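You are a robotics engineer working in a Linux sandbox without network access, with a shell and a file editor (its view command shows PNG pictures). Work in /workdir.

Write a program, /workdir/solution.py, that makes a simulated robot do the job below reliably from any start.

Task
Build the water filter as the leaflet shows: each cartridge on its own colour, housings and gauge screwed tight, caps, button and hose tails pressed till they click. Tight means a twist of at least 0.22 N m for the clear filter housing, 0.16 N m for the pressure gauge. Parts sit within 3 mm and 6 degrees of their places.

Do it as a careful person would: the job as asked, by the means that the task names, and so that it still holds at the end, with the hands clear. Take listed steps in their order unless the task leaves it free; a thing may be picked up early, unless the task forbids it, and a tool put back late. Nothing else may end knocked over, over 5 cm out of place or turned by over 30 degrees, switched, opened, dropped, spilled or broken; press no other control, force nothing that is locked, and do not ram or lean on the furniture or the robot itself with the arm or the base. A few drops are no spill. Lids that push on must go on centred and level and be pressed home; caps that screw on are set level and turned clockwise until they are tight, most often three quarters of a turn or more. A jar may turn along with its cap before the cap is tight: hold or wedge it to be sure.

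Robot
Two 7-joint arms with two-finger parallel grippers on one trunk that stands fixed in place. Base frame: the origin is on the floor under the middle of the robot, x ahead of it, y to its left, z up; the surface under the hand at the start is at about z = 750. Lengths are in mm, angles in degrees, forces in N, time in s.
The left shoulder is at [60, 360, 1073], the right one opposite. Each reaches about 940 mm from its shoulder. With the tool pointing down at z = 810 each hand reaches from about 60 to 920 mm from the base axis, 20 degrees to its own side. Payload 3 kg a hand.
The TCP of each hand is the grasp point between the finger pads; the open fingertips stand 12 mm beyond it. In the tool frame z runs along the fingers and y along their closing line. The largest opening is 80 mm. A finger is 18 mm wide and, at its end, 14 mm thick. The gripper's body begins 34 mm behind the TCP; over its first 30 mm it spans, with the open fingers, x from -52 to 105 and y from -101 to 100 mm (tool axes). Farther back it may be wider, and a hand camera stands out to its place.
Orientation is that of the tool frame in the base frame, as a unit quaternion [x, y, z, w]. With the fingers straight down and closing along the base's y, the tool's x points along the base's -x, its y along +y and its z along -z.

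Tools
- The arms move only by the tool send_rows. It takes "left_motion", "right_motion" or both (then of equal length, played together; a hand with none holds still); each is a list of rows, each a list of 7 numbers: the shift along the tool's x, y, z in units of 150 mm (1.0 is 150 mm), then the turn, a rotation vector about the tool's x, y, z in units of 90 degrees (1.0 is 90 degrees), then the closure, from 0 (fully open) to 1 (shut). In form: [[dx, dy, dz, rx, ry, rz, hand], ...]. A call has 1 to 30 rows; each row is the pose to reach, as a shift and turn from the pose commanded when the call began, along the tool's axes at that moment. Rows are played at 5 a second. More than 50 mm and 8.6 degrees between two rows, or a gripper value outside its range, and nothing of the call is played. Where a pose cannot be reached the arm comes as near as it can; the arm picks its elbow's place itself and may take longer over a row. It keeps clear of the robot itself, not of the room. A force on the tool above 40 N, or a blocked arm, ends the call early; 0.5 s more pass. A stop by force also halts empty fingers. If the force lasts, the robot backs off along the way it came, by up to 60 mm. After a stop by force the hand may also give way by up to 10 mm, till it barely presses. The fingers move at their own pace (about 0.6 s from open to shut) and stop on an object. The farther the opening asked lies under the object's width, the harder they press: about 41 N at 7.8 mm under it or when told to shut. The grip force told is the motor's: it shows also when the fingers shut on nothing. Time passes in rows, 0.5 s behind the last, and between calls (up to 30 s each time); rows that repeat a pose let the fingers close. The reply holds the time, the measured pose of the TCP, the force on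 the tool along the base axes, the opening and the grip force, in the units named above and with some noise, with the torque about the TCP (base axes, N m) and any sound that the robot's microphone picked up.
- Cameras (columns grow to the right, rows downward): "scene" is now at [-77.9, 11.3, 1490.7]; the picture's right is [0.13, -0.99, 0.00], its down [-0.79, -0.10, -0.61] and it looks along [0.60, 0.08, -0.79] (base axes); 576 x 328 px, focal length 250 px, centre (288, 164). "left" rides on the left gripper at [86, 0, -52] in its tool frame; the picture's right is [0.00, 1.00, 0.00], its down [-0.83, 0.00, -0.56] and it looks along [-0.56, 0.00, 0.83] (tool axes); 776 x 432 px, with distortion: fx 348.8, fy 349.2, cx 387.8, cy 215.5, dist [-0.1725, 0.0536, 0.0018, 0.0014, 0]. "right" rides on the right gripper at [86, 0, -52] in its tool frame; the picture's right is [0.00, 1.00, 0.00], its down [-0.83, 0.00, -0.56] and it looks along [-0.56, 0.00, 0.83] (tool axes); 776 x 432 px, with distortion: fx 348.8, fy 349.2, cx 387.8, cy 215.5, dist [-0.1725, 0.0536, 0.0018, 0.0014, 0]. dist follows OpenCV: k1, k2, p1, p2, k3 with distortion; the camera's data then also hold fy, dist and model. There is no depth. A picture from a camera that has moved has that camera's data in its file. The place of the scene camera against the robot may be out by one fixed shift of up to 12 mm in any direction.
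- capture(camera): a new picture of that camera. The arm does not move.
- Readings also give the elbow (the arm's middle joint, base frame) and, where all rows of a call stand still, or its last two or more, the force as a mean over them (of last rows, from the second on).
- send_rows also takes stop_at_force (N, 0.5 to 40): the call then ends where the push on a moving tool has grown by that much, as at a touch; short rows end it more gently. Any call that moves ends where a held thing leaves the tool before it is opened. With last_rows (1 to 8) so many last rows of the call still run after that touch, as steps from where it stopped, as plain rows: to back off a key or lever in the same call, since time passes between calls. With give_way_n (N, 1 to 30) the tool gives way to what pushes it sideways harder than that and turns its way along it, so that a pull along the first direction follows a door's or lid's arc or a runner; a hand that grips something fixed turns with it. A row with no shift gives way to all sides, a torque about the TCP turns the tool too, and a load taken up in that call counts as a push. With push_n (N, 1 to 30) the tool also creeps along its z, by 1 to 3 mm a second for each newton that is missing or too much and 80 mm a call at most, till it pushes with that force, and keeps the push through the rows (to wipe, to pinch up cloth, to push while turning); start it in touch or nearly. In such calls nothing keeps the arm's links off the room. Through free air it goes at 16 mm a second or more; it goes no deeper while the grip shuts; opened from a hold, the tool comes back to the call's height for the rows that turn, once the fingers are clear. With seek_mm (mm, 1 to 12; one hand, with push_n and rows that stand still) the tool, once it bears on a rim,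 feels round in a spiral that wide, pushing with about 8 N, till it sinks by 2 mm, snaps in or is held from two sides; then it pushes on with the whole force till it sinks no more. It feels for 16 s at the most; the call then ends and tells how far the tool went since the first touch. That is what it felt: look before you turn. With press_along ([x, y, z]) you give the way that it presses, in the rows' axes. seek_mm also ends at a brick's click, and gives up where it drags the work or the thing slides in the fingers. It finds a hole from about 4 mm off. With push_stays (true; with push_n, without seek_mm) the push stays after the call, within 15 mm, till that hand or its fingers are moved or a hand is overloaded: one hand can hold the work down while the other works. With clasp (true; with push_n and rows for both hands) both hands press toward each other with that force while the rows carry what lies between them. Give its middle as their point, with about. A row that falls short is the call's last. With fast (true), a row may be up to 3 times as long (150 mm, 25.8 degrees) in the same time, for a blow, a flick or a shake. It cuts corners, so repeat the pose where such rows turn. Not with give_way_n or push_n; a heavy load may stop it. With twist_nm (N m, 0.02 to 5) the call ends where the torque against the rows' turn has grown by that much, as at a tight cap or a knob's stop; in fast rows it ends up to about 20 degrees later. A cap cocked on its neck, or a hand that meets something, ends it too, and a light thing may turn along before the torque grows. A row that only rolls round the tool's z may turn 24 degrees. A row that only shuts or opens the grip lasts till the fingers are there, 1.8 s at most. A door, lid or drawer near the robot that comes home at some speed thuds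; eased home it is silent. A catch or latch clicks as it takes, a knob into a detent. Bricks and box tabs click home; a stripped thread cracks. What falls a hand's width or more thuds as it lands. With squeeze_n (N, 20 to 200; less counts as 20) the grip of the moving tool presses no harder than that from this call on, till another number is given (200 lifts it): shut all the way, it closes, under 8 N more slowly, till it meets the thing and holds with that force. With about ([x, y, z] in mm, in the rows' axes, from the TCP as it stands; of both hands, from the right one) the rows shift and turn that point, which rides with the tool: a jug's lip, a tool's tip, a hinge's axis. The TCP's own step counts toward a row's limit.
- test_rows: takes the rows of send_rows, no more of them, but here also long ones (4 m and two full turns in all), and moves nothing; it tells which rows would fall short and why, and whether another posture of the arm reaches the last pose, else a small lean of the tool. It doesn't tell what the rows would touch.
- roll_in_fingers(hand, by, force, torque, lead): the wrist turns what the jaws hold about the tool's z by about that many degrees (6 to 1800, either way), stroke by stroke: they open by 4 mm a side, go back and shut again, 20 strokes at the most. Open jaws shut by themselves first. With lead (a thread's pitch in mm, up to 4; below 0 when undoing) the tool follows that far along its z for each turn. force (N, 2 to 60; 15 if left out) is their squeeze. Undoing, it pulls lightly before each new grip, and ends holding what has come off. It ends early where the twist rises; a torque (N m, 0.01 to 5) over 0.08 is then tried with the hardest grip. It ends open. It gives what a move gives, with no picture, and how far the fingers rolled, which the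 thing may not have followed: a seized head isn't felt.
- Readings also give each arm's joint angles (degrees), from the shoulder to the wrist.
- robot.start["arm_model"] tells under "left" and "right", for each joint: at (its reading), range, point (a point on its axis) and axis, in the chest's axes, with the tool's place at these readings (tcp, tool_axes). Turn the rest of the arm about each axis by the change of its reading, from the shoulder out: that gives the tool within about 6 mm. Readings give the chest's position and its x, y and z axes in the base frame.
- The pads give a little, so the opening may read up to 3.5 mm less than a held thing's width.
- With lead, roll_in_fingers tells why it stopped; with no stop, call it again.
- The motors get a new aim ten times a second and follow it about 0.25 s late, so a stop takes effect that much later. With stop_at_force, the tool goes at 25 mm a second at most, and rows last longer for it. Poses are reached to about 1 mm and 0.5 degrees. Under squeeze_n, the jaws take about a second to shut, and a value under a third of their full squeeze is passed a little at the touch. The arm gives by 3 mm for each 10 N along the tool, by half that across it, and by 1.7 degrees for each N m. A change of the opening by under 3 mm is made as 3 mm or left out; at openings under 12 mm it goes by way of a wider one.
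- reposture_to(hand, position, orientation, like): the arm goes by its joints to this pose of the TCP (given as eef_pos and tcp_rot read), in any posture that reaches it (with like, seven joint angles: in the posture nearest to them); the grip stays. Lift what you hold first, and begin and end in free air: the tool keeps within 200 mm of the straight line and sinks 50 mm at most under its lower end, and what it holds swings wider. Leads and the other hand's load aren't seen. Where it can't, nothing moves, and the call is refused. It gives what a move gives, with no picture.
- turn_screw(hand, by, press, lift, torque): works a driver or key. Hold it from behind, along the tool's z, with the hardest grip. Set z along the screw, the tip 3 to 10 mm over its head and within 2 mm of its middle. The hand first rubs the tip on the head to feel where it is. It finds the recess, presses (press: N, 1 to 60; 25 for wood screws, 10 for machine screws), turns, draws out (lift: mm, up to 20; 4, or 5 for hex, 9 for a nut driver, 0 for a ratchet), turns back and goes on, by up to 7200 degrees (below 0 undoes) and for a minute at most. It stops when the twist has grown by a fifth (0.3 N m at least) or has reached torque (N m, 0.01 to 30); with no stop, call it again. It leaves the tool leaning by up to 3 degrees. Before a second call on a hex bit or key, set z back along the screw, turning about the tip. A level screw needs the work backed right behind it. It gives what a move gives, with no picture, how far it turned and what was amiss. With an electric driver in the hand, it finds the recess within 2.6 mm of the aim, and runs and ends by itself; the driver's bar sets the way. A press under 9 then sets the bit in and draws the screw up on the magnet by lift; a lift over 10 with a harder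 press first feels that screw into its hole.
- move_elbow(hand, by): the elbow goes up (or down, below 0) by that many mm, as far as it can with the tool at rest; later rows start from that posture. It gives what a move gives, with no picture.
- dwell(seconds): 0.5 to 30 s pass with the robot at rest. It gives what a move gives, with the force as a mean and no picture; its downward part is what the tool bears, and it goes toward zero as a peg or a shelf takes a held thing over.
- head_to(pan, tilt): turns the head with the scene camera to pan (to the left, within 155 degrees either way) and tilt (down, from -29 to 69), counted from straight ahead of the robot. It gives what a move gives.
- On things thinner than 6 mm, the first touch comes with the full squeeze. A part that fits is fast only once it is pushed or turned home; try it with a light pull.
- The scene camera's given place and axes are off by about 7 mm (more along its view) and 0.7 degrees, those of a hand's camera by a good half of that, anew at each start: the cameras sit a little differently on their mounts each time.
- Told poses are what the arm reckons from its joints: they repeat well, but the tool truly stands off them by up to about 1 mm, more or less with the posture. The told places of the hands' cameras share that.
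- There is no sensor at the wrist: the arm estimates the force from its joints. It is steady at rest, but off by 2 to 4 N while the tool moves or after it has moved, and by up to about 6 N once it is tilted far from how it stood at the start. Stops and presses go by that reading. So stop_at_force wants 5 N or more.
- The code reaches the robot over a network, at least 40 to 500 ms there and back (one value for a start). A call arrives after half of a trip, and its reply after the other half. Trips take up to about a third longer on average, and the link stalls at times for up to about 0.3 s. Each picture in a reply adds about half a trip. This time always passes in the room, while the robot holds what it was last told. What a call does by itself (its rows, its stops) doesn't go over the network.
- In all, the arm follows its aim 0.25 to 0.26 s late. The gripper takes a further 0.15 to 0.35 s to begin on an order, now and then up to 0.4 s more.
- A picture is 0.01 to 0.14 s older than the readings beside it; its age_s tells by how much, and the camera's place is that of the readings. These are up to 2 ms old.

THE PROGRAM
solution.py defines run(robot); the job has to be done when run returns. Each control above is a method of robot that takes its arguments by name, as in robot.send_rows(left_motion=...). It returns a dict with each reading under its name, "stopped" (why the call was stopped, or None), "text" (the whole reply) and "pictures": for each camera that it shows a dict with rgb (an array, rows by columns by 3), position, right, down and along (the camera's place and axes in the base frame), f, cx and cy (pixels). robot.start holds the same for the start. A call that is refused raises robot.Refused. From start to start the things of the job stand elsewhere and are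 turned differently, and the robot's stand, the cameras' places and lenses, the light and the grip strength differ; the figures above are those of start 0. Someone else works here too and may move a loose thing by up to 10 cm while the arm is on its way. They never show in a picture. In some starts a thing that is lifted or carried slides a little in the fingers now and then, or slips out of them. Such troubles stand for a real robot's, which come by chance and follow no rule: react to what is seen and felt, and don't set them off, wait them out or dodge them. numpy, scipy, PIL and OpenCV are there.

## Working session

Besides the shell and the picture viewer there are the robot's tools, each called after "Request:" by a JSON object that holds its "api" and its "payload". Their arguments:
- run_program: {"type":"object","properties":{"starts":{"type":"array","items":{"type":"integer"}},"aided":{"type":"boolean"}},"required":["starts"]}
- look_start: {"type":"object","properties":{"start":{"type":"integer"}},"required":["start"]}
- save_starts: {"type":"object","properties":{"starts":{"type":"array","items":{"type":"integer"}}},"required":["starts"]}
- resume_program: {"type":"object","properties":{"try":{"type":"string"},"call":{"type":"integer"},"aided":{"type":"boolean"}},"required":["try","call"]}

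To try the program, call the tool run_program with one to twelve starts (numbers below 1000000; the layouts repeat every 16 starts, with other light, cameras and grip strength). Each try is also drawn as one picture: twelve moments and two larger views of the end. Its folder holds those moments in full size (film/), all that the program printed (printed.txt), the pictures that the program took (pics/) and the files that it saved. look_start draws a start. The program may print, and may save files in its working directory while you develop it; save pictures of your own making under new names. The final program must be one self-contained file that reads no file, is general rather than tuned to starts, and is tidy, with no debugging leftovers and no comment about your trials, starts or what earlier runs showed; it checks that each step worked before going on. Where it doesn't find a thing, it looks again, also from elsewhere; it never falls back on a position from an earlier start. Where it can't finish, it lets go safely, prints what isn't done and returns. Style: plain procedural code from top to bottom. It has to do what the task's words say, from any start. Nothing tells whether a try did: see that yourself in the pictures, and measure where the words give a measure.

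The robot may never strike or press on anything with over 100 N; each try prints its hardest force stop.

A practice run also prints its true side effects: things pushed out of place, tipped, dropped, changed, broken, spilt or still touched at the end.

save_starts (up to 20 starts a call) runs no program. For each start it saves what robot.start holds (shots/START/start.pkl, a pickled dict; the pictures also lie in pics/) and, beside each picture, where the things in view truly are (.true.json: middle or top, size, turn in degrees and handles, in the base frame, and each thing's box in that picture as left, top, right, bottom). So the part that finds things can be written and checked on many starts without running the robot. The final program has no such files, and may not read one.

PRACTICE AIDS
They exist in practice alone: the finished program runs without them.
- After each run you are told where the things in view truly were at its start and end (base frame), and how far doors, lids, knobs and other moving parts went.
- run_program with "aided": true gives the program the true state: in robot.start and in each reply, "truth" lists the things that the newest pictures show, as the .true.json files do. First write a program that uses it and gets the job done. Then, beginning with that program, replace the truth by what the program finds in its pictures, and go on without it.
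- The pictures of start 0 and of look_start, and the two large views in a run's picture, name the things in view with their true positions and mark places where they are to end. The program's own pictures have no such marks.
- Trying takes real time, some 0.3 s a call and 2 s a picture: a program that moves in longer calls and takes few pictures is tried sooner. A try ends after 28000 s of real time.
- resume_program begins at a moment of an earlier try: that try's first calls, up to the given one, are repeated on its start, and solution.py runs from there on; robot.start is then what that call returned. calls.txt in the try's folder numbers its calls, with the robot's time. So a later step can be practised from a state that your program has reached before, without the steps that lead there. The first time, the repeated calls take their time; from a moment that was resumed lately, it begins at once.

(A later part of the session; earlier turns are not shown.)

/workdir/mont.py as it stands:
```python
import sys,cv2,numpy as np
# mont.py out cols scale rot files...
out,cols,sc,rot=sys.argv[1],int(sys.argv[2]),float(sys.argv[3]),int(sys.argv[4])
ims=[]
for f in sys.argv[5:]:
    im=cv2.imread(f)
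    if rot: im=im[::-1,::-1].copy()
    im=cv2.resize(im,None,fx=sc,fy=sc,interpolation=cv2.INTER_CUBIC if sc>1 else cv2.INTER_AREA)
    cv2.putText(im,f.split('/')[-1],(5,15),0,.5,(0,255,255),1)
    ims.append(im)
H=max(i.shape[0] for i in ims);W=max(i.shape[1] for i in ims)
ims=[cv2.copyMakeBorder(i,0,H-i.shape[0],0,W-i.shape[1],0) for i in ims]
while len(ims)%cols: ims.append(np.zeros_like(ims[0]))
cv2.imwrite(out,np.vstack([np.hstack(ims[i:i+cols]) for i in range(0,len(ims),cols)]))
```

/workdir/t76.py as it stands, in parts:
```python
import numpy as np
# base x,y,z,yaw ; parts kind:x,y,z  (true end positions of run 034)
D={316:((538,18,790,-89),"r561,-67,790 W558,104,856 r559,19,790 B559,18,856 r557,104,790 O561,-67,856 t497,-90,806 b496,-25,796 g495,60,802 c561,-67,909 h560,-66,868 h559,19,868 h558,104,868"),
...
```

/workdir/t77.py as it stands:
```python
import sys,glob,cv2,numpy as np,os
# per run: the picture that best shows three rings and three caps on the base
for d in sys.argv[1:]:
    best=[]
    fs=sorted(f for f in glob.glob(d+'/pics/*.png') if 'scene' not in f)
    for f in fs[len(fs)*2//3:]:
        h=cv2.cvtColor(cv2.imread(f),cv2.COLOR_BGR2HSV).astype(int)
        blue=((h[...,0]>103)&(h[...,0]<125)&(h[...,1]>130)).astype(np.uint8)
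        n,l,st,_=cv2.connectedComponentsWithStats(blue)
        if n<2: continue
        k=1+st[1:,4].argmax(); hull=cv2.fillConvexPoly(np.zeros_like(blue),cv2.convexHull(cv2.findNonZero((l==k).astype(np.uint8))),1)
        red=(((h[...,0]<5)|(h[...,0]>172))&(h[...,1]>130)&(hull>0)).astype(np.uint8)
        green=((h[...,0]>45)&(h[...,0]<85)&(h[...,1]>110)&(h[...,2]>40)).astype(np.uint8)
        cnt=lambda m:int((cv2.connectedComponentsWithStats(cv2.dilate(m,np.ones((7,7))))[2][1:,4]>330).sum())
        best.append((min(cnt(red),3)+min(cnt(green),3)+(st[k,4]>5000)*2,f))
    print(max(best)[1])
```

Request:
{"api": "run_program", "payload": {"starts": [328,329,330,331,337,340,344,345,346,347,350,351]}}

```text
start 328: the program ran to its end; ended at 1665 s after 760 calls; force stops 1, the hardest at 40 N; side effects: none; picture: runs/035_start328/film.png
truly, at the start (base frame, mm): blue filter base middle [525.0, 36.0, 790.0], turned -104.0 degrees; red sealing ring middle [398.0, -250.0, 772.0], turned -90.0 degrees; white sediment cartridge middle [370.0, 106.0, 810.0], turned -156.0 degrees; red sealing ring middle [490.0, -250.0, 772.0], turned -90.0 degrees; black carbon cartridge middle [560.0, 219.0, 810.0], turned 169.0 degrees; red sealing ring middle [582.0, -250.0, 772.0], turned -90.0 degrees; orange resin cartridge middle [401.0, 355.0, 810.0], turned 54.0 degrees; brass hose tail middle [335.0, 344.0, 761.0], turned -164.0 degrees; brass hose tail middle [353.0, 42.0, 766.0], turned -52.0 degrees; yellow air vent button middle [393.0, -64.0, 766.0], turned -138.0 degrees; pressure gauge middle [499.0, 254.0, 772.0], turned 143.0 degrees; green end cap middle [330.0, -27.0, 757.0], turned 73.0 degrees; green end cap middle [340.0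, -152.0, 763.0], turned 33.0 degrees; green end cap middle [664.0, -227.0, 757.0], turned -105.0 degrees; clear filter housing middle [331.0, 195.0, 782.0], turned -126.0 degrees; clear filter housing middle [499.0, 344.0, 785.0], turned -32.0 degrees
truly, at the end (base frame, mm): blue filter base middle [525.0, 35.0, 790.0], turned -103.0 degrees; red sealing ring middle [526.0, -52.0, 790.0], turned -86.0 degrees; white sediment cartridge middle [565.0, 114.0, 856.0], turned -156.0 degrees; red sealing ring middle [546.0, 30.0, 790.0], turned -88.0 degrees; black carbon cartridge middle [546.0, 30.0, 856.0], turned 169.0 degrees; orange resin cartridge middle [526.0, -52.0, 856.0], turned 54.0 degrees; brass hose tail middle [459.0, -60.0, 806.0], turned -110.0 degrees; brass hose tail middle [508.0, 150.0, 806.0], turned -104.0 degrees; yellow air vent button middle [474.0, 4.0, 796.0], turned -137.0 degrees; pressure gauge middle [493.0, 87.0, 802.0], turned 37.0 degrees; green end cap middle [565.0, 114.0, 909.0], turned 73.0 degrees; green end cap middle [526.0, -52.0, 909.0], turned 26.0 degrees; green end cap middle [546.0, 30.0, 909.0], turned -104.0 degrees; clear filter housing middle [526.0, -52.0, 868.0], turned -94.0 degrees; clear filter housing middle [565.0, 113.0, 868.0], turned 135.0 degrees; clear filter housing middle [546.0, 31.0, 868.0], turned 95.0 degrees
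Trying again because the gauge does not sit at its place.
Trying again because the ring has slipped.
The water filter is built.

start 329: the program ran to its end; ended at 1455 s after 634 calls; force stops 2, the hardest at 40 N; side effects: none; picture: runs/035_start329/film.png
truly, at the start (base frame, mm): blue filter base middle [530.0, 110.0, 790.0], turned -90.0 degrees; red sealing ring middle [398.0, -200.0, 772.0], turned -90.0 degrees; white sediment cartridge middle [398.0, 203.0, 810.0], turned -95.0 degrees; red sealing ring middle [490.0, -200.0, 772.0], turned -90.0 degrees; black carbon cartridge middle [616.0, 292.0, 810.0], turned 164.0 degrees; red sealing ring middle [582.0, -200.0, 772.0], turned -90.0 degrees; orange resin cartridge middle [422.0, 277.0, 810.0], turned -17.0 degrees; brass hose tail middle [377.0, 252.0, 766.0], turned -57.0 degrees; brass hose tail middle [388.0, -40.0, 766.0], turned -135.0 degrees; yellow air vent button middle [352.0, 175.0, 766.0], turned -31.0 degrees; pressure gauge middle [377.0, 111.0, 772.0], turned -34.0 degrees; green end cap middle [335.0, -53.0, 761.0], turned -160.0 degrees; green end cap middle [432.0, -62.0, 764.0], turned -78.0 degrees; green end cap middle [609.0, -89.0, 764.0], turned 135.0 degrees; clear filter housing middle [401.0, 400.0, 785.0], turned 79.0 degrees; clear filter housing middle [495.0, 288.0, 833.0], turned 86.0 degrees
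truly, at the end (base frame, mm): blue filter base middle [535.0, 113.0, 790.0], turned -90.0 degrees; red sealing ring middle [556.0, 29.0, 790.0], turned -89.0 degrees; white sediment cartridge middle [557.0, 198.0, 856.0], turned -80.0 degrees; red sealing ring middle [556.0, 114.0, 790.0], turned -90.0 degrees; black carbon cartridge middle [556.0, 113.0, 856.0], turned 165.0 degrees; orange resin cartridge middle [556.0, 28.0, 856.0], turned -15.0 degrees; brass hose tail middle [492.0, 5.0, 806.0], turned -118.0 degrees; brass hose tail middle [492.0, 221.0, 806.0], turned 92.0 degrees; yellow air vent button middle [492.0, 71.0, 796.0], turned -31.0 degrees; pressure gauge middle [492.0, 156.0, 802.0], turned -34.0 degrees; green end cap middle [556.0, 28.0, 909.0], turned 137.0 degrees; green end cap middle [556.0, 113.0, 909.0], turned 135.0 degrees; clear filter housing middle [556.0, 28.0, 868.0], turned 107.0 degrees; clear filter housing middle [556.0, 198.0, 868.0], turned 76.0 degrees; clear filter housing middle [556.0, 113.0, 868.0], turned 109.0 degrees; clothes peg jaw middle [550.0, -579.0, 860.0], turned to -0.0 degrees (shut 0.0, open 18.0)
truly, parts that move: clothes peg jaw turns from 0 (shut) to 18 (open) degrees: -0 at the start, -0 to -0 on the way, -0 at the end
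The water filter is built.

start 330: the program ran to its end; ended at 1320 s after 622 calls; force stops 0; side effects: none; picture: runs/035_start330/film.png
truly, at the start (base frame, mm): blue filter base middle [656.0, 37.0, 790.0], turned -92.0 degrees; red sealing ring middle [498.0, -250.0, 772.0], turned -90.0 degrees; white sediment cartridge middle [528.0, 486.0, 766.0], turned 0.0 degrees; red sealing ring middle [590.0, -250.0, 772.0], turned -90.0 degrees; black carbon cartridge middle [730.0, 309.0, 810.0], turned 72.0 degrees; red sealing ring middle [682.0, -250.0, 772.0], turned -90.0 degrees; orange resin cartridge middle [457.0, -14.0, 810.0], turned 32.0 degrees; brass hose tail middle [504.0, 147.0, 766.0], turned -58.0 degrees; brass hose tail middle [432.0, -214.0, 762.0], turned 179.0 degrees; yellow air vent button middle [553.0, 255.0, 766.0], turned 176.0 degrees; pressure gauge middle [467.0, -111.0, 772.0], turned 123.0 degrees; green end cap middle [515.0, 195.0, 764.0], turned -22.0 degrees; green end cap middle [559.0, -142.0, 764.0], turned 92.0 degrees; green end cap middle [746.0, -160.0, 761.0], turned 61.0 degrees; clear filter housing middle [477.0, 357.0, 785.0], turned 6.0 degrees; clear filter housing middle [616.0, 339.0, 785.0], turned 16.0 degrees
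truly, at the end (base frame, mm): blue filter base middle [659.0, 38.0, 790.0], turned -92.0 degrees; red sealing ring middle [676.0, -47.0, 790.0], turned -88.0 degrees; white sediment cartridge middle [683.0, 122.0, 856.0], turned -76.0 degrees; red sealing ring middle [683.0, 123.0, 790.0], turned -92.0 degrees; black carbon cartridge middle [680.0, 38.0, 856.0], turned 72.0 degrees; red sealing ring middle [680.0, 37.0, 790.0], turned -90.0 degrees; orange resin cartridge middle [677.0, -47.0, 856.0], turned 32.0 degrees; brass hose tail middle [612.0, -68.0, 806.0], turned -86.0 degrees; yellow air vent button middle [614.0, -3.0, 796.0], turned 174.0 degrees; pressure gauge middle [617.0, 82.0, 802.0], turned 18.0 degrees; green end cap middle [680.0, 38.0, 909.0], turned 92.0 degrees; green end cap middle [677.0, -47.0, 909.0], turned 88.0 degrees; clear filter housing middle [683.0, 123.0, 868.0], turned -54.0 degrees; clear filter housing middle [677.0, -47.0, 868.0], turned 82.0 degrees; clear filter housing middle [680.0, 38.0, 868.0], turned 107.0 degrees; clothes peg jaw middle [650.0, -629.0, 860.0], turned to -0.0 degrees (shut 0.0, open 18.0)
truly, parts that move: clothes peg jaw turns from 0 (shut) to 18 (open) degrees: -0 at the start, -0 to -0 on the way, -0 at the end
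The water filter is built.

start 331: the program ran to its end; ended at 1536 s after 651 calls; force stops 1, the hardest at 40 N; side effects: none; picture: runs/035_start331/film.png
truly, at the start (base frame, mm): blue filter base middle [581.0, -100.0, 790.0], turned 91.0 degrees; red sealing ring middle [406.0, -412.0, 772.0], turned -91.0 degrees; white sediment cartridge middle [421.0, -181.0, 810.0], turned 84.0 degrees; red sealing ring middle [498.0, -413.0, 772.0], turned -91.0 degrees; black carbon cartridge middle [611.0, 74.0, 810.0], turned 59.0 degrees; red sealing ring middle [590.0, -415.0, 772.0], turned -91.0 degrees; orange resin cartridge middle [510.0, 132.0, 810.0], turned 42.0 degrees; brass hose tail middle [381.0, -21.0, 766.0], turned -137.0 degrees; brass hose tail middle [341.0, -162.0, 761.0], turned -138.0 degrees; yellow air vent button middle [362.0, -111.0, 766.0], turned 130.0 degrees; pressure gauge middle [411.0, 37.0, 772.0], turned -173.0 degrees; green end cap middle [336.0, -201.0, 757.0], turned 58.0 degrees; green end cap middle [497.0, -273.0, 764.0], turned -11.0 degrees; green end cap middle [637.0, -289.0, 764.0], turned 58.0 degrees; clear filter housing middle [397.0, 198.0, 784.0], turned 26.0 degrees; clear filter housing middle [495.0, 234.0, 784.0], turned -62.0 degrees
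truly, at the end (base frame, mm): blue filter base middle [581.0, -101.0, 790.0], turned 91.0 degrees; red sealing ring middle [558.0, -16.0, 790.0], turned -91.0 degrees; white sediment cartridge middle [563.0, -186.0, 856.0], turned 84.0 degrees; red sealing ring middle [560.0, -102.0, 790.0], turned -92.0 degrees; black carbon cartridge middle [561.0, -101.0, 856.0], turned 60.0 degrees; red sealing ring middle [562.0, -186.0, 790.0], turned -106.0 degrees; orange resin cartridge middle [559.0, -16.0, 856.0], turned 42.0 degrees; brass hose tail middle [627.0, -208.0, 806.0], turned 89.0 degrees; brass hose tail middle [622.0, 8.0, 806.0], turned -161.0 degrees; yellow air vent button middle [623.0, -57.0, 796.0], turned 147.0 degrees; pressure gauge middle [625.0, -142.0, 802.0], turned -173.0 degrees; green end cap middle [563.0, -186.0, 909.0], turned -11.0 degrees; green end cap middle [561.0, -101.0, 909.0], turned 58.0 degrees; clear filter housing middle [560.0, -101.0, 868.0], turned -73.0 degrees; clear filter housing middle [562.0, -186.0, 868.0], turned 89.0 degrees; clear filter housing middle [558.0, -16.0, 868.0], turned 81.0 degrees
The water filter is built.

start 337: the program ran to its end; ended at 1420 s after 630 calls; force stops 0; side effects: none; picture: runs/035_start337/film.png
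truly, at the start (base frame, mm): blue filter base middle [698.0, 3.0, 789.0], turned 87.0 degrees; red sealing ring middle [486.0, -343.0, 772.0], turned -91.0 degrees; white sediment cartridge middle [571.0, 193.0, 810.0], turned -9.0 degrees; red sealing ring middle [578.0, -345.0, 772.0], turned -91.0 degrees; black carbon cartridge middle [701.0, 192.0, 810.0], turned 42.0 degrees; red sealing ring middle [670.0, -347.0, 772.0], turned -91.0 degrees; orange resin cartridge middle [449.0, 211.0, 810.0], turned 144.0 degrees; brass hose tail middle [580.0, 72.0, 766.0], turned 59.0 degrees; brass hose tail middle [503.0, 10.0, 766.0], turned 149.0 degrees; yellow air vent button middle [519.0, -194.0, 766.0], turned -16.0 degrees; pressure gauge middle [506.0, -75.0, 772.0], turned 164.0 degrees; green end cap middle [436.0, 78.0, 763.0], turned 64.0 degrees; green end cap middle [586.0, -209.0, 764.0], turned 21.0 degrees; green end cap middle [692.0, -191.0, 764.0], turned -113.0 degrees; clear filter housing middle [470.0, 345.0, 783.0], turned -10.0 degrees; clear filter housing middle [583.0, 326.0, 784.0], turned 104.0 degrees
truly, at the end (base frame, mm): blue filter base middle [701.0, 1.0, 789.0], turned 87.0 degrees; red sealing ring middle [685.0, 87.0, 789.0], turned 163.0 degrees; white sediment cartridge middle [679.0, -83.0, 856.0], turned -9.0 degrees; red sealing ring middle [680.0, 2.0, 790.0], turned -89.0 degrees; black carbon cartridge middle [683.0, 2.0, 856.0], turned 42.0 degrees; red sealing ring middle [675.0, -83.0, 790.0], turned -93.0 degrees; orange resin cartridge middle [687.0, 87.0, 856.0], turned 144.0 degrees; brass hose tail middle [750.0, 107.0, 803.0], turned -30.0 degrees; brass hose tail middle [739.0, -109.0, 803.0],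 turned 120.0 degrees; yellow air vent button middle [746.0, 41.0, 794.0], turned -15.0 degrees; pressure gauge middle [742.0, -43.0, 800.0], turned -120.0 degrees; green end cap middle [689.0, 87.0, 908.0], turned 62.0 degrees; green end cap middle [680.0, -83.0, 908.0], turned 21.0 degrees; green end cap middle [684.0, 2.0, 908.0], turned -113.0 degrees; clear filter housing middle [687.0, 87.0, 868.0], turned -76.0 degrees; clear filter housing middle [678.0, -83.0, 868.0], turned 85.0 degrees
The water filter is built.

start 340: the program ran to its end; ended at 1547 s after 666 calls; force stops 0; side effects: none; picture: runs/035_start340/film.png
truly, at the start (base frame, mm): blue filter base middle [530.0, 110.0, 790.0], turned -90.0 degrees; red sealing ring middle [398.0, -200.0, 772.0], turned -90.0 degrees; white sediment cartridge middle [497.0, 548.0, 766.0], turned -5.0 degrees; red sealing ring middle [490.0, -200.0, 772.0], turned -90.0 degrees; black carbon cartridge middle [703.0, 412.0, 767.0], turned -84.0 degrees; red sealing ring middle [582.0, -200.0, 772.0], turned -90.0 degrees; orange resin cartridge middle [407.0, 9.0, 810.0], turned -169.0 degrees; brass hose tail middle [405.0, 115.0, 766.0], turned 29.0 degrees; brass hose tail middle [461.0, -53.0, 766.0], turned -86.0 degrees; yellow air vent button middle [335.0, 376.0, 758.0], turned 143.0 degrees; pressure gauge middle [351.0, 78.0, 772.0], turned -135.0 degrees; green end cap middle [413.0, -55.0, 764.0], turned -162.0 degrees; green end cap middle [332.0, -16.0, 757.0], turned 157.0 degrees; green end cap middle [668.0, -181.0, 757.0], turned -5.0 degrees; clear filter housing middle [327.0, 614.0, 777.0], turned -79.0 degrees; clear filter housing middle [325.0, 219.0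, 781.0], turned -127.0 degrees
truly, at the end (base frame, mm): blue filter base middle [531.0, 109.0, 790.0], turned -90.0 degrees; red sealing ring middle [551.0, 24.0, 790.0], turned -91.0 degrees; white sediment cartridge middle [552.0, 194.0, 856.0], turned -179.0 degrees; black carbon cartridge middle [552.0, 109.0, 856.0], turned -127.0 degrees; orange resin cartridge middle [552.0, 24.0, 856.0], turned -168.0 degrees; brass hose tail middle [488.0, 217.0, 806.0], turned -91.0 degrees; brass hose tail middle [488.0, 1.0, 806.0], turned -117.0 degrees; yellow air vent button middle [488.0, 66.0, 796.0], turned 143.0 degrees; pressure gauge middle [488.0, 151.0, 802.0], turned -135.0 degrees; green end cap middle [552.0, 194.0, 909.0], turned -162.0 degrees; green end cap middle [552.0, 24.0, 909.0], turned 157.0 degrees; clear filter housing middle [552.0, 24.0, 868.0], turned -164.0 degrees; clear filter housing middle [552.0, 109.0, 868.0], turned -80.0 degrees; clear filter housing middle [552.0, 194.0, 868.0], turned -156.0 degrees; clothes peg jaw middle [550.0, -579.0, 860.0], turned to -0.0 degrees (shut 0.0, open 18.0); clothes peg middle [561.0, -579.0, 860.0], turned -89.0 degrees
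truly, parts that move: clothes peg jaw turns from 0 (shut) to 18 (open) degrees: -0 at the start, -0 to -0 on the way, -0 at the end
The water filter is built.

start 344: the program ran to its end; ended at 1592 s after 673 calls; force stops 1, the hardest at 40 N; side effects: none; picture: runs/035_start344/film.png
truly, at the start (base frame, mm): blue filter base middle [525.0, 36.0, 790.0], turned -104.0 degrees; red sealing ring middle [398.0, -250.0, 772.0], turned -90.0 degrees; white sediment cartridge middle [370.0, 106.0, 810.0], turned -156.0 degrees; red sealing ring middle [490.0, -250.0, 772.0], turned -90.0 degrees; black carbon cartridge middle [560.0, 219.0, 810.0], turned 169.0 degrees; red sealing ring middle [582.0, -250.0, 772.0], turned -90.0 degrees; orange resin cartridge middle [401.0, 355.0, 810.0], turned 54.0 degrees; brass hose tail middle [335.0, 345.0, 761.0], turned -164.0 degrees; pressure gauge middle [499.0, 254.0, 772.0], turned 143.0 degrees; green end cap middle [330.0, -27.0, 757.0], turned 73.0 degrees; green end cap middle [340.0, -152.0, 763.0], turned 33.0 degrees; green end cap middle [664.0, -227.0, 757.0], turned -105.0 degrees; clear filter housing middle [331.0, 195.0, 782.0], turned -126.0 degrees; clear filter housing middle [499.0, 345.0, 785.0], turned -32.0 degrees; clear filter housing middle [677.0, 390.0, 777.0], turned 93.0 degrees; water filter leaflet middle [793.0, 58.0, 883.0], turned -78.0 degrees
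truly, at the end (base frame, mm): blue filter base middle [526.0, 38.0, 790.0], turned -105.0 degrees; red sealing ring middle [524.0, -49.0, 790.0], turned -76.0 degrees; white sediment cartridge middle [569.0, 114.0, 856.0], turned -157.0 degrees; red sealing ring middle [546.0, 32.0, 790.0], turned -86.0 degrees; black carbon cartridge middle [546.0, 33.0, 856.0], turned 167.0 degrees; orange resin cartridge middle [525.0, -50.0, 856.0], turned 53.0 degrees; brass hose tail middle [457.0, -55.0, 806.0], turned -156.0 degrees; yellow air vent button middle [474.0, 8.0, 796.0], turned -140.0 degrees; pressure gauge middle [496.0, 90.0, 802.0], turned 141.0 degrees; green end cap middle [525.0, -50.0, 909.0], turned 28.0 degrees; clear filter housing middle [525.0, -50.0, 868.0], turned -94.0 degrees; clear filter housing middle [569.0, 114.0, 868.0], turned 131.0 degrees; clear filter housing middle [547.0, 32.0, 868.0], turned 99.0 degrees; clothes peg jaw middle [550.0, -629.0, 860.0], turned to -0.0 degrees (shut 0.0, open 18.0); clothes peg middle [561.0, -629.0, 860.0], turned -89.0 degrees; clothes peg middle [549.0, -718.0, 860.0], turned -85.0 degrees
truly, parts that move: clothes peg jaw turns from 0 (shut) to 18 (open) degrees: -0 at the start, -0 to -0 on the way, -0 at the end
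The water filter is built.

start 345: the program ran to its end; ended at 1497 s after 636 calls; force stops 1, the hardest at 40 N; side effects: none; picture: runs/035_start345/film.png
truly, at the start (base frame, mm): blue filter base middle [530.0, 110.0, 790.0], turned -90.0 degrees; red sealing ring middle [398.0, -200.0, 772.0], turned -90.0 degrees; white sediment cartridge middle [398.0, 203.0, 810.0], turned -95.0 degrees; red sealing ring middle [490.0, -200.0, 772.0], turned -90.0 degrees; black carbon cartridge middle [616.0, 292.0, 810.0], turned 164.0 degrees; red sealing ring middle [582.0, -200.0, 772.0], turned -90.0 degrees; orange resin cartridge middle [422.0, 277.0, 810.0], turned -17.0 degrees; brass hose tail middle [377.0, 252.0, 766.0], turned -57.0 degrees; brass hose tail middle [388.0, -40.0, 766.0], turned -135.0 degrees; yellow air vent button middle [352.0, 175.0, 766.0], turned -31.0 degrees; pressure gauge middle [377.0, 111.0, 772.0], turned -34.0 degrees; green end cap middle [335.0, -53.0, 761.0], turned -160.0 degrees; green end cap middle [432.0, -62.0, 764.0], turned -78.0 degrees; green end cap middle [609.0, -89.0, 764.0], turned 135.0 degrees; clear filter housing middle [401.0, 400.0, 785.0], turned 79.0 degrees; clear filter housing middle [495.0, 288.0, 833.0], turned 86.0 degrees
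truly, at the end (base frame, mm): blue filter base middle [531.0, 110.0, 790.0], turned -90.0 degrees; red sealing ring middle [551.0, 26.0, 790.0], turned -89.0 degrees; white sediment cartridge middle [553.0, 194.0, 856.0], turned -109.0 degrees; black carbon cartridge middle [552.0, 110.0, 856.0], turned 164.0 degrees; orange resin cartridge middle [551.0, 24.0, 856.0], turned -16.0 degrees; brass hose tail middle [488.0, 2.0, 806.0], turned -119.0 degrees; pressure gauge middle [488.0, 152.0, 802.0], turned -34.0 degrees; clear filter housing middle [552.0, 25.0, 868.0], turned 108.0 degrees; clear filter housing middle [552.0, 195.0, 868.0], turned 77.0 degrees; clear filter housing middle [552.0, 110.0, 868.0], turned 108.0 degrees; clothes peg jaw middle [550.0, -579.0, 860.0], turned to -0.0 degrees (shut 0.0, open 18.0); clothes peg middle [561.0, -579.0, 860.0], turned -89.0 degrees; clothes peg middle [549.0, -668.0, 860.0], turned -85.0 degrees; clothes peg jaw middle [589.0, -579.0, 860.0], turned to -0.0 degrees (shut 0.0, open 18.0); clothes peg jaw middle [582.0, -665.0, 860.0], turned to -0.0 degrees (shut 0.0, open 18.0); clothes peg middle [599.0, -579.0, 860.0], turned -92.0 degrees
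truly, parts that move: clothes peg jaw turns from 0 (shut) to 18 (open) degrees: -0 at the start, -0 to -0 on the way, -0 at the end; clothes peg jaw turns from 0 (shut) to 18 (open) degrees: -0 at the start, -0 to -0 on the way, -0 at the end; clothes peg jaw turns from 0 (shut) to 18 (open) degrees: -0 at the start, -0 to -0 on the way, -0 at the end
Trying again because no hand can get at the cap.
Trying again because no hand can get at the cap.
Trying again because no hand can get at the cap.
The water filter is built.

start 346: the program ran to its end; ended at 1342 s after 624 calls; force stops 0; side effects: none; picture: runs/035_start346/film.png
truly, at the start (base frame, mm): blue filter base middle [656.0, 37.0, 790.0], turned -92.0 degrees; red sealing ring middle [498.0, -250.0, 772.0], turned -90.0 degrees; white sediment cartridge middle [528.0, 486.0, 766.0], turned 0.0 degrees; red sealing ring middle [590.0, -250.0, 772.0], turned -90.0 degrees; black carbon cartridge middle [730.0, 309.0, 810.0], turned 72.0 degrees; red sealing ring middle [682.0, -250.0, 772.0], turned -90.0 degrees; orange resin cartridge middle [457.0, -14.0, 810.0], turned 32.0 degrees; brass hose tail middle [504.0, 147.0, 766.0], turned -58.0 degrees; brass hose tail middle [432.0, -214.0, 762.0], turned 179.0 degrees; yellow air vent button middle [553.0, 255.0, 766.0], turned 176.0 degrees; pressure gauge middle [467.0, -111.0, 772.0], turned 123.0 degrees; green end cap middle [515.0, 195.0, 764.0], turned -22.0 degrees; green end cap middle [559.0, -142.0, 764.0], turned 92.0 degrees; green end cap middle [746.0, -160.0, 761.0], turned 61.0 degrees; clear filter housing middle [477.0, 357.0, 785.0], turned 6.0 degrees; clear filter housing middle [616.0, 339.0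, 785.0], turned 16.0 degrees
truly, at the end (base frame, mm): blue filter base middle [657.0, 41.0, 790.0], turned -91.0 degrees; red sealing ring middle [676.0, -44.0, 790.0], turned -91.0 degrees; white sediment cartridge middle [680.0, 125.0, 856.0], turned -90.0 degrees; red sealing ring middle [679.0, 125.0, 790.0], turned -29.0 degrees; black carbon cartridge middle [678.0, 41.0, 856.0], turned 72.0 degrees; red sealing ring middle [677.0, 40.0, 790.0], turned -91.0 degrees; orange resin cartridge middle [676.0, -44.0, 856.0], turned 32.0 degrees; brass hose tail middle [611.0, -66.0, 806.0], turned -82.0 degrees; yellow air vent button middle [613.0, 0.0, 796.0], turned 176.0 degrees; pressure gauge middle [615.0, 85.0, 802.0], turned 18.0 degrees; green end cap middle [678.0, 41.0, 909.0], turned 92.0 degrees; green end cap middle [676.0, -44.0, 909.0], turned 90.0 degrees; clear filter housing middle [680.0, 126.0, 868.0], turned -55.0 degrees; clear filter housing middle [676.0, -44.0, 868.0], turned 78.0 degrees; clear filter housing middle [678.0, 41.0, 868.0], turned 107.0 degrees; clothes peg jaw middle [650.0, -629.0, 860.0], turned to -0.0 degrees (shut 0.0, open 18.0)
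truly, parts that move: clothes peg jaw turns from 0 (shut) to 18 (open) degrees: -0 at the start, -0 to -0 on the way, -0 at the end
The water filter is built.

start 347: the program ran to its end; ended at 1451 s after 621 calls; force stops 0; side effects: none; picture: runs/035_start347/film.png
truly, at the start (base frame, mm): blue filter base middle [581.0, -100.0, 790.0], turned 91.0 degrees; red sealing ring middle [406.0, -412.0, 772.0], turned -91.0 degrees; white sediment cartridge middle [421.0, -181.0, 810.0], turned 84.0 degrees; red sealing ring middle [498.0, -413.0, 772.0], turned -91.0 degrees; black carbon cartridge middle [611.0, 74.0, 810.0], turned 59.0 degrees; red sealing ring middle [590.0, -415.0, 772.0], turned -91.0 degrees; orange resin cartridge middle [510.0, 132.0, 810.0], turned 42.0 degrees; brass hose tail middle [381.0, -21.0, 766.0], turned -137.0 degrees; brass hose tail middle [341.0, -162.0, 761.0], turned -138.0 degrees; yellow air vent button middle [362.0, -111.0, 766.0], turned 130.0 degrees; pressure gauge middle [411.0, 37.0, 772.0], turned -173.0 degrees; green end cap middle [336.0, -201.0, 757.0], turned 58.0 degrees; green end cap middle [497.0, -273.0, 764.0], turned -11.0 degrees; green end cap middle [637.0, -289.0, 764.0], turned 58.0 degrees; clear filter housing middle [397.0, 198.0, 784.0], turned 26.0 degrees; clear filter housing middle [495.0, 234.0, 784.0], turned -62.0 degrees
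truly, at the end (base frame, mm): blue filter base middle [581.0, -100.0, 790.0], turned 92.0 degrees; red sealing ring middle [557.0, -15.0, 790.0], turned -91.0 degrees; white sediment cartridge middle [561.0, -186.0, 856.0], turned 84.0 degrees; red sealing ring middle [559.0, -100.0, 790.0], turned -90.0 degrees; black carbon cartridge middle [560.0, -101.0, 856.0], turned 60.0 degrees; red sealing ring middle [561.0, -185.0, 790.0], turned -105.0 degrees; orange resin cartridge middle [558.0, -16.0, 856.0], turned 43.0 degrees; brass hose tail middle [626.0, -207.0, 806.0], turned 91.0 degrees; brass hose tail middle [621.0, 9.0, 806.0], turned 19.0 degrees; yellow air vent button middle [622.0, -56.0, 796.0], turned 146.0 degrees; pressure gauge middle [625.0, -141.0, 802.0], turned -127.0 degrees; green end cap middle [561.0, -186.0, 909.0], turned -11.0 degrees; green end cap middle [560.0, -101.0, 909.0], turned 58.0 degrees; clear filter housing middle [560.0, -100.0, 868.0], turned -72.0 degrees; clear filter housing middle [562.0, -185.0, 868.0], turned 84.0 degrees; clear filter housing middle [557.0, -15.0, 868.0], turned 80.0 degrees
Trying again because the cap is not where it was.
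The water filter is built.

start 350: the program ran to its end; ended at 1621 s after 707 calls; force stops 1, the hardest at 40 N; side effects: none; picture: runs/035_start350/film.png
truly, at the start (base frame, mm): blue filter base middle [480.0, 60.0, 790.0], turned -90.0 degrees; red sealing ring middle [348.0, -250.0, 772.0], turned -90.0 degrees; white sediment cartridge middle [440.0, 272.0, 810.0], turned -90.0 degrees; red sealing ring middle [440.0, -250.0, 772.0], turned -90.0 degrees; black carbon cartridge middle [607.0, 210.0, 803.0], turned 68.0 degrees; red sealing ring middle [532.0, -250.0, 772.0], turned -90.0 degrees; orange resin cartridge middle [383.0, 268.0, 810.0], turned 13.0 degrees; brass hose tail middle [451.0, 473.0, 758.0], turned -120.0 degrees; brass hose tail middle [308.0, 88.0, 766.0], turned 29.0 degrees; yellow air vent button middle [374.0, 47.0, 766.0], turned 90.0 degrees; pressure gauge middle [343.0, 205.0, 772.0], turned 28.0 degrees; green end cap middle [290.0, -108.0, 763.0], turned 105.0 degrees; green end cap middle [299.0, -166.0, 764.0], turned 44.0 degrees; green end cap middle [563.0, -133.0, 764.0], turned 128.0 degrees; clear filter housing middle [308.0, 308.0, 785.0], turned -27.0 degrees; clear filter housing middle [465.0, 343.0, 785.0], turned -28.0 degrees
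truly, at the end (base frame, mm): blue filter base middle [482.0, 60.0, 790.0], turned -89.0 degrees; red sealing ring middle [504.0, -25.0, 790.0], turned -89.0 degrees; white sediment cartridge middle [503.0, 144.0, 856.0], turned -90.0 degrees; red sealing ring middle [503.0, 61.0, 790.0], turned -75.0 degrees; black carbon cartridge middle [503.0, 59.0, 856.0], turned 69.0 degrees; orange resin cartridge middle [504.0, -25.0, 856.0], turned 14.0 degrees; brass hose tail middle [440.0, -49.0, 806.0], turned -152.0 degrees; yellow air vent button middle [440.0, 17.0, 796.0], turned 106.0 degrees; pressure gauge middle [439.0, 102.0, 802.0], turned 43.0 degrees; green end cap middle [504.0, -25.0, 909.0], turned 109.0 degrees; clear filter housing middle [504.0, -25.0, 868.0], turned -50.0 degrees; clear filter housing middle [503.0, 145.0, 868.0], turned 59.0 degrees; clear filter housing middle [503.0, 60.0, 868.0], turned 107.0 degrees; clothes peg jaw middle [500.0, -629.0, 860.0], turned to -0.0 degrees (shut 0.0, open 18.0); clothes peg middle [511.0, -629.0, 860.0], turned -89.0 degrees; clothes peg jaw middle [488.0, -719.0, 860.0], turned to -0.0 degrees (shut 0.0, open 18.0)
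truly, parts that move: clothes peg jaw turns from 0 (shut) to 18 (open) degrees: -0 at the start, -0 to -0 on the way, -0 at the end; clothes peg jaw turns from 0 (shut) to 18 (open) degrees: -0 at the start, -0 to -0 on the way, -0 at the end; clothes peg jaw turns from 0 (shut) to 18 (open) degrees: -0 at the start, -0 to -0 on the way, -0 at the end
Trying again because the tail has slipped.
Trying again because reposture_to was refused: it found no way there; nothing moved.
Trying again because reposture_to was refused: it found no way there; nothing moved.
Trying again because reposture_to was refused: it found no way there; nothing moved.
Trying again because the housing is not where it was.
The water filter is built.

start 351: the program ran to its end; ended at 1564 s after 608 calls; force stops 0; side effects: none; picture: runs/035_start351/film.png
truly, at the start (base frame, mm): blue filter base middle [528.0, -99.0, 790.0], turned -1.0 degrees; red sealing ring middle [392.0, -388.0, 772.0], turned -90.0 degrees; white sediment cartridge middle [349.0, 15.0, 810.0], turned 104.0 degrees; red sealing ring middle [484.0, -388.0, 772.0], turned -90.0 degrees; black carbon cartridge middle [553.0, 160.0, 810.0], turned 22.0 degrees; red sealing ring middle [576.0, -389.0, 772.0], turned -90.0 degrees; orange resin cartridge middle [527.0, 255.0, 810.0], turned -168.0 degrees; brass hose tail middle [425.0, 214.0, 766.0], turned -18.0 degrees; brass hose tail middle [409.0, 88.0, 766.0], turned -65.0 degrees; yellow air vent button middle [526.0, -269.0, 766.0], turned 68.0 degrees; pressure gauge middle [345.0, 191.0, 772.0], turned -115.0 degrees; green end cap middle [373.0, -222.0, 764.0], turned -168.0 degrees; green end cap middle [484.0, -244.0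, 764.0], turned -171.0 degrees; green end cap middle [654.0, -385.0, 757.0], turned 56.0 degrees; clear filter housing middle [356.0, 266.0, 784.0], turned -60.0 degrees; clear filter housing middle [453.0, 275.0, 833.0], turned -179.0 degrees
truly, at the end (base frame, mm): blue filter base middle [528.0, -98.0, 790.0], turned -1.0 degrees; red sealing ring middle [614.0, -80.0, 790.0], turned -91.0 degrees; white sediment cartridge middle [443.0, -75.0, 856.0], turned 104.0 degrees; red sealing ring middle [529.0, -77.0, 790.0], turned -91.0 degrees; black carbon cartridge middle [528.0, -77.0, 856.0], turned 21.0 degrees; red sealing ring middle [444.0, -75.0, 790.0], turned -93.0 degrees; orange resin cartridge middle [614.0, -79.0, 856.0], turned -169.0 degrees; brass hose tail middle [635.0, -143.0, 806.0], turned 118.0 degrees; brass hose tail middle [419.0, -138.0, 806.0], turned 88.0 degrees; yellow air vent button middle [569.0, -142.0, 796.0], turned 69.0 degrees; pressure gauge middle [484.0, -140.0, 802.0], turned -33.0 degrees; green end cap middle [614.0, -79.0, 909.0], turned -169.0 degrees; green end cap middle [528.0, -77.0, 909.0], turned -173.0 degrees; clear filter housing middle [528.0, -77.0, 868.0], turned -116.0 degrees; clear filter housing middle [443.0, -75.0, 868.0], turned 177.0 degrees; clear filter housing middle [613.0, -79.0, 868.0], turned 97.0 degrees
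The water filter is built.
```

```bash
cd /workdir && python3 - <<'E'
src=open('t76.py').read()
D='''D={328:((525,35,790,-103),"r526,-52,790 W565,114,856 r546,30,790 B546,30,856 O526,-52,856 t459,-60,806 t508,150,806 b474,4,796 g493,87,802 c565,114,909 c526,-52,909 c546,30,909 h526,-52,868 h565,113,868 h546,31,868"),
329:((535,113,790,-90),"r556,29,790 W557,198,856 r556,114,790 B556,113,856 O556,28,856 t492,5,806 t492,221,806 b492,71,796 g492,156,802 c556,28,909 c556,113,909 h556,28,868 h556,198,868 h556,113,868"),
330:((659,38,790,-92),"r676,-47,790 W683,122,856 r683,123,790 B680,38,856 r680,37,790 O677,-47,856 t612,-68,806 b614,-3,796 g617,82,802 c680,38,909 c677,-47,909 h683,123,868 h677,-47,868 h680,38,868"),
331:((581,-101,790,91),"r558,-16,790 W563,-186,856 r560,-102,790 B561,-101,856 r562,-186,790 O559,-16,856 t627,-208,806 t622,8,806 b623,-57,796 g625,-142,802 c563,-186,909 c561,-101,909 h560,-101,868 h562,-186,868 h558,-16,868"),
337:((701,1,789,87),"r685,87,789 W679,-83,856 r680,2,790 B683,2,856 r675,-83,790 O687,87,856 t750,107,803 t739,-109,803 b746,41,794 g742,-43,800 c689,87,908 c680,-83,908 c684,2,908 h687,87,868 h678,-83,868"),
340:((531,109,790,-90),"r551,24,790 W552,194,856 B552,109,856 O552,24,856 t488,217,806 t488,1,806 b488,66,796 g488,151,802 c552,194,909 c552,24,909 h552,24,868 h552,109,868 h552,194,868"),
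344:((526,38,790,-105),"r524,-49,790 W569,114,856 r546,32,790 B546,33,856 O525,-50,856 t457,-55,806 b474,8,796 g496,90,802 c525,-50,909 h525,-50,868 h569,114,868 h547,32,868"),
345:((531,110,790,-90),"r551,26,790 W553,194,856 B552,110,856 O551,24,856 t488,2,806 g488,152,802 h552,25,868 h552,195,868 h552,110,868"),
346:((657,41,790,-91),"r676,-44,790 W680,125,856 r679,125,790 B678,41,856 r677,40,790 O676,-44,856 t611,-66,806 b613,0,796 g615,85,802 c678,41,909 c676,-44,909 h680,126,868 h676,-44,868 h678,41,868"),
347:((581,-100,790,92),"r557,-15,790 W561,-186,856 r559,-100,790 B560,-101,856 r561,-185,790 O558,-16,856 t626,-207,806 t621,9,806 b622,-56,796 g625,-141,802 c561,-186,909 c560,-101,909 h560,-100,868 h562,-185,868 h557,-15,868"),
350:((482,60,790,-89),"r504,-25,790 W503,144,856 r503,61,790 B503,59,856 O504,-25,856 t440,-49,806 b440,17,796 g439,102,802 c504,-25,909 h504,-25,868 h503,145,868 h503,60,868"),
351:((528,-98,790,-1),"r614,-80,790 W443,-75,856 r529,-77,790 B528,-77,856 r444,-75,790 O614,-79,856 t635,-143,806 t419,-138,806 b569,-142,796 g484,-140,802 c614,-79,909 c528,-77,909 h528,-77,868 h443,-75,868 h613,-79,868")}
'''
exec('import numpy as np\n'+D+src[src.index('bo=['):])
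E
python3 t77.py runs/035_start3?? > v/l.txt; python3 mont.py v/a.png 3 0.8 1 $(cat v/l.txt); python3 mont.py v/b.png 3 0.68 1 $(for d in runs/035_start3??; do ls $d/pics/*.png | grep -v scene | tail -1; done); cat runs/03[45]_start3*/printed.txt | sort | uniq -c; grep -l slipped runs/03[45]_start3*/printed.txt; cmp solution.py final_034.py && cmp solution.py runs/035_start351/solution.py && echo same
```

```text
328 15 of 16 listed; worst 0.9 mm W base turn/tilt left over [-0.1 -0.2 -0.2]
329 14 of 16 listed; worst 1.0 mm r base turn/tilt left over [-0.1 -0.  -0.1]
330 14 of 16 listed; worst 1.2 mm r base turn/tilt left over [ 0.  -0.2 -0. ]
331 15 of 16 listed; worst 0.8 mm t base turn/tilt left over [0.4 0.1 0.3]
337 15 of 16 listed; worst 1.0 mm W base turn/tilt left over [2.1 0.1 0. ]
340 13 of 16 listed; worst 1.0 mm r base turn/tilt left over [ 0.  0. -0.]
344 12 of 16 listed; worst 1.0 mm B base turn/tilt left over [-0.4  0.1 -0. ]
345 9 of 16 listed; worst 1.3 mm r base turn/tilt left over [-0.   0.1 -0.2]
346 14 of 16 listed; worst 1.1 mm r base turn/tilt left over [ 0.  -0.1 -0.3]
347 15 of 16 listed; worst 1.1 mm r base turn/tilt left over [-0.2 -0.  -0.6]
350 12 of 16 listed; worst 1.1 mm W base turn/tilt left over [-0.2  0.1 -0.5]
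351 15 of 16 listed; worst 1.0 mm r base turn/tilt left over [-0.  -0.1 -0.4]
     24 The water filter is built.
      3 Trying again because no hand can get at the cap.
      3 Trying again because reposture_to was refused: it found no way there; nothing moved.
      1 Trying again because the button is not where it was.
      2 Trying again because the cap is not where it was.
      1 Trying again because the fingers did not get the cap.
      1 Trying again because the fingers did not get the ring.
      1 Trying again because the gauge does not sit at its place.
      2 Trying again because the housing is not where it was.
      3 Trying again because the ring has slipped.
      5 Trying again because the tail has slipped.
runs/034_start316/printed.txt
runs/034_start319/printed.txt
runs/034_start325/printed.txt
runs/034_start326/printed.txt
runs/035_start328/printed.txt
runs/035_start350/printed.txt
same
```

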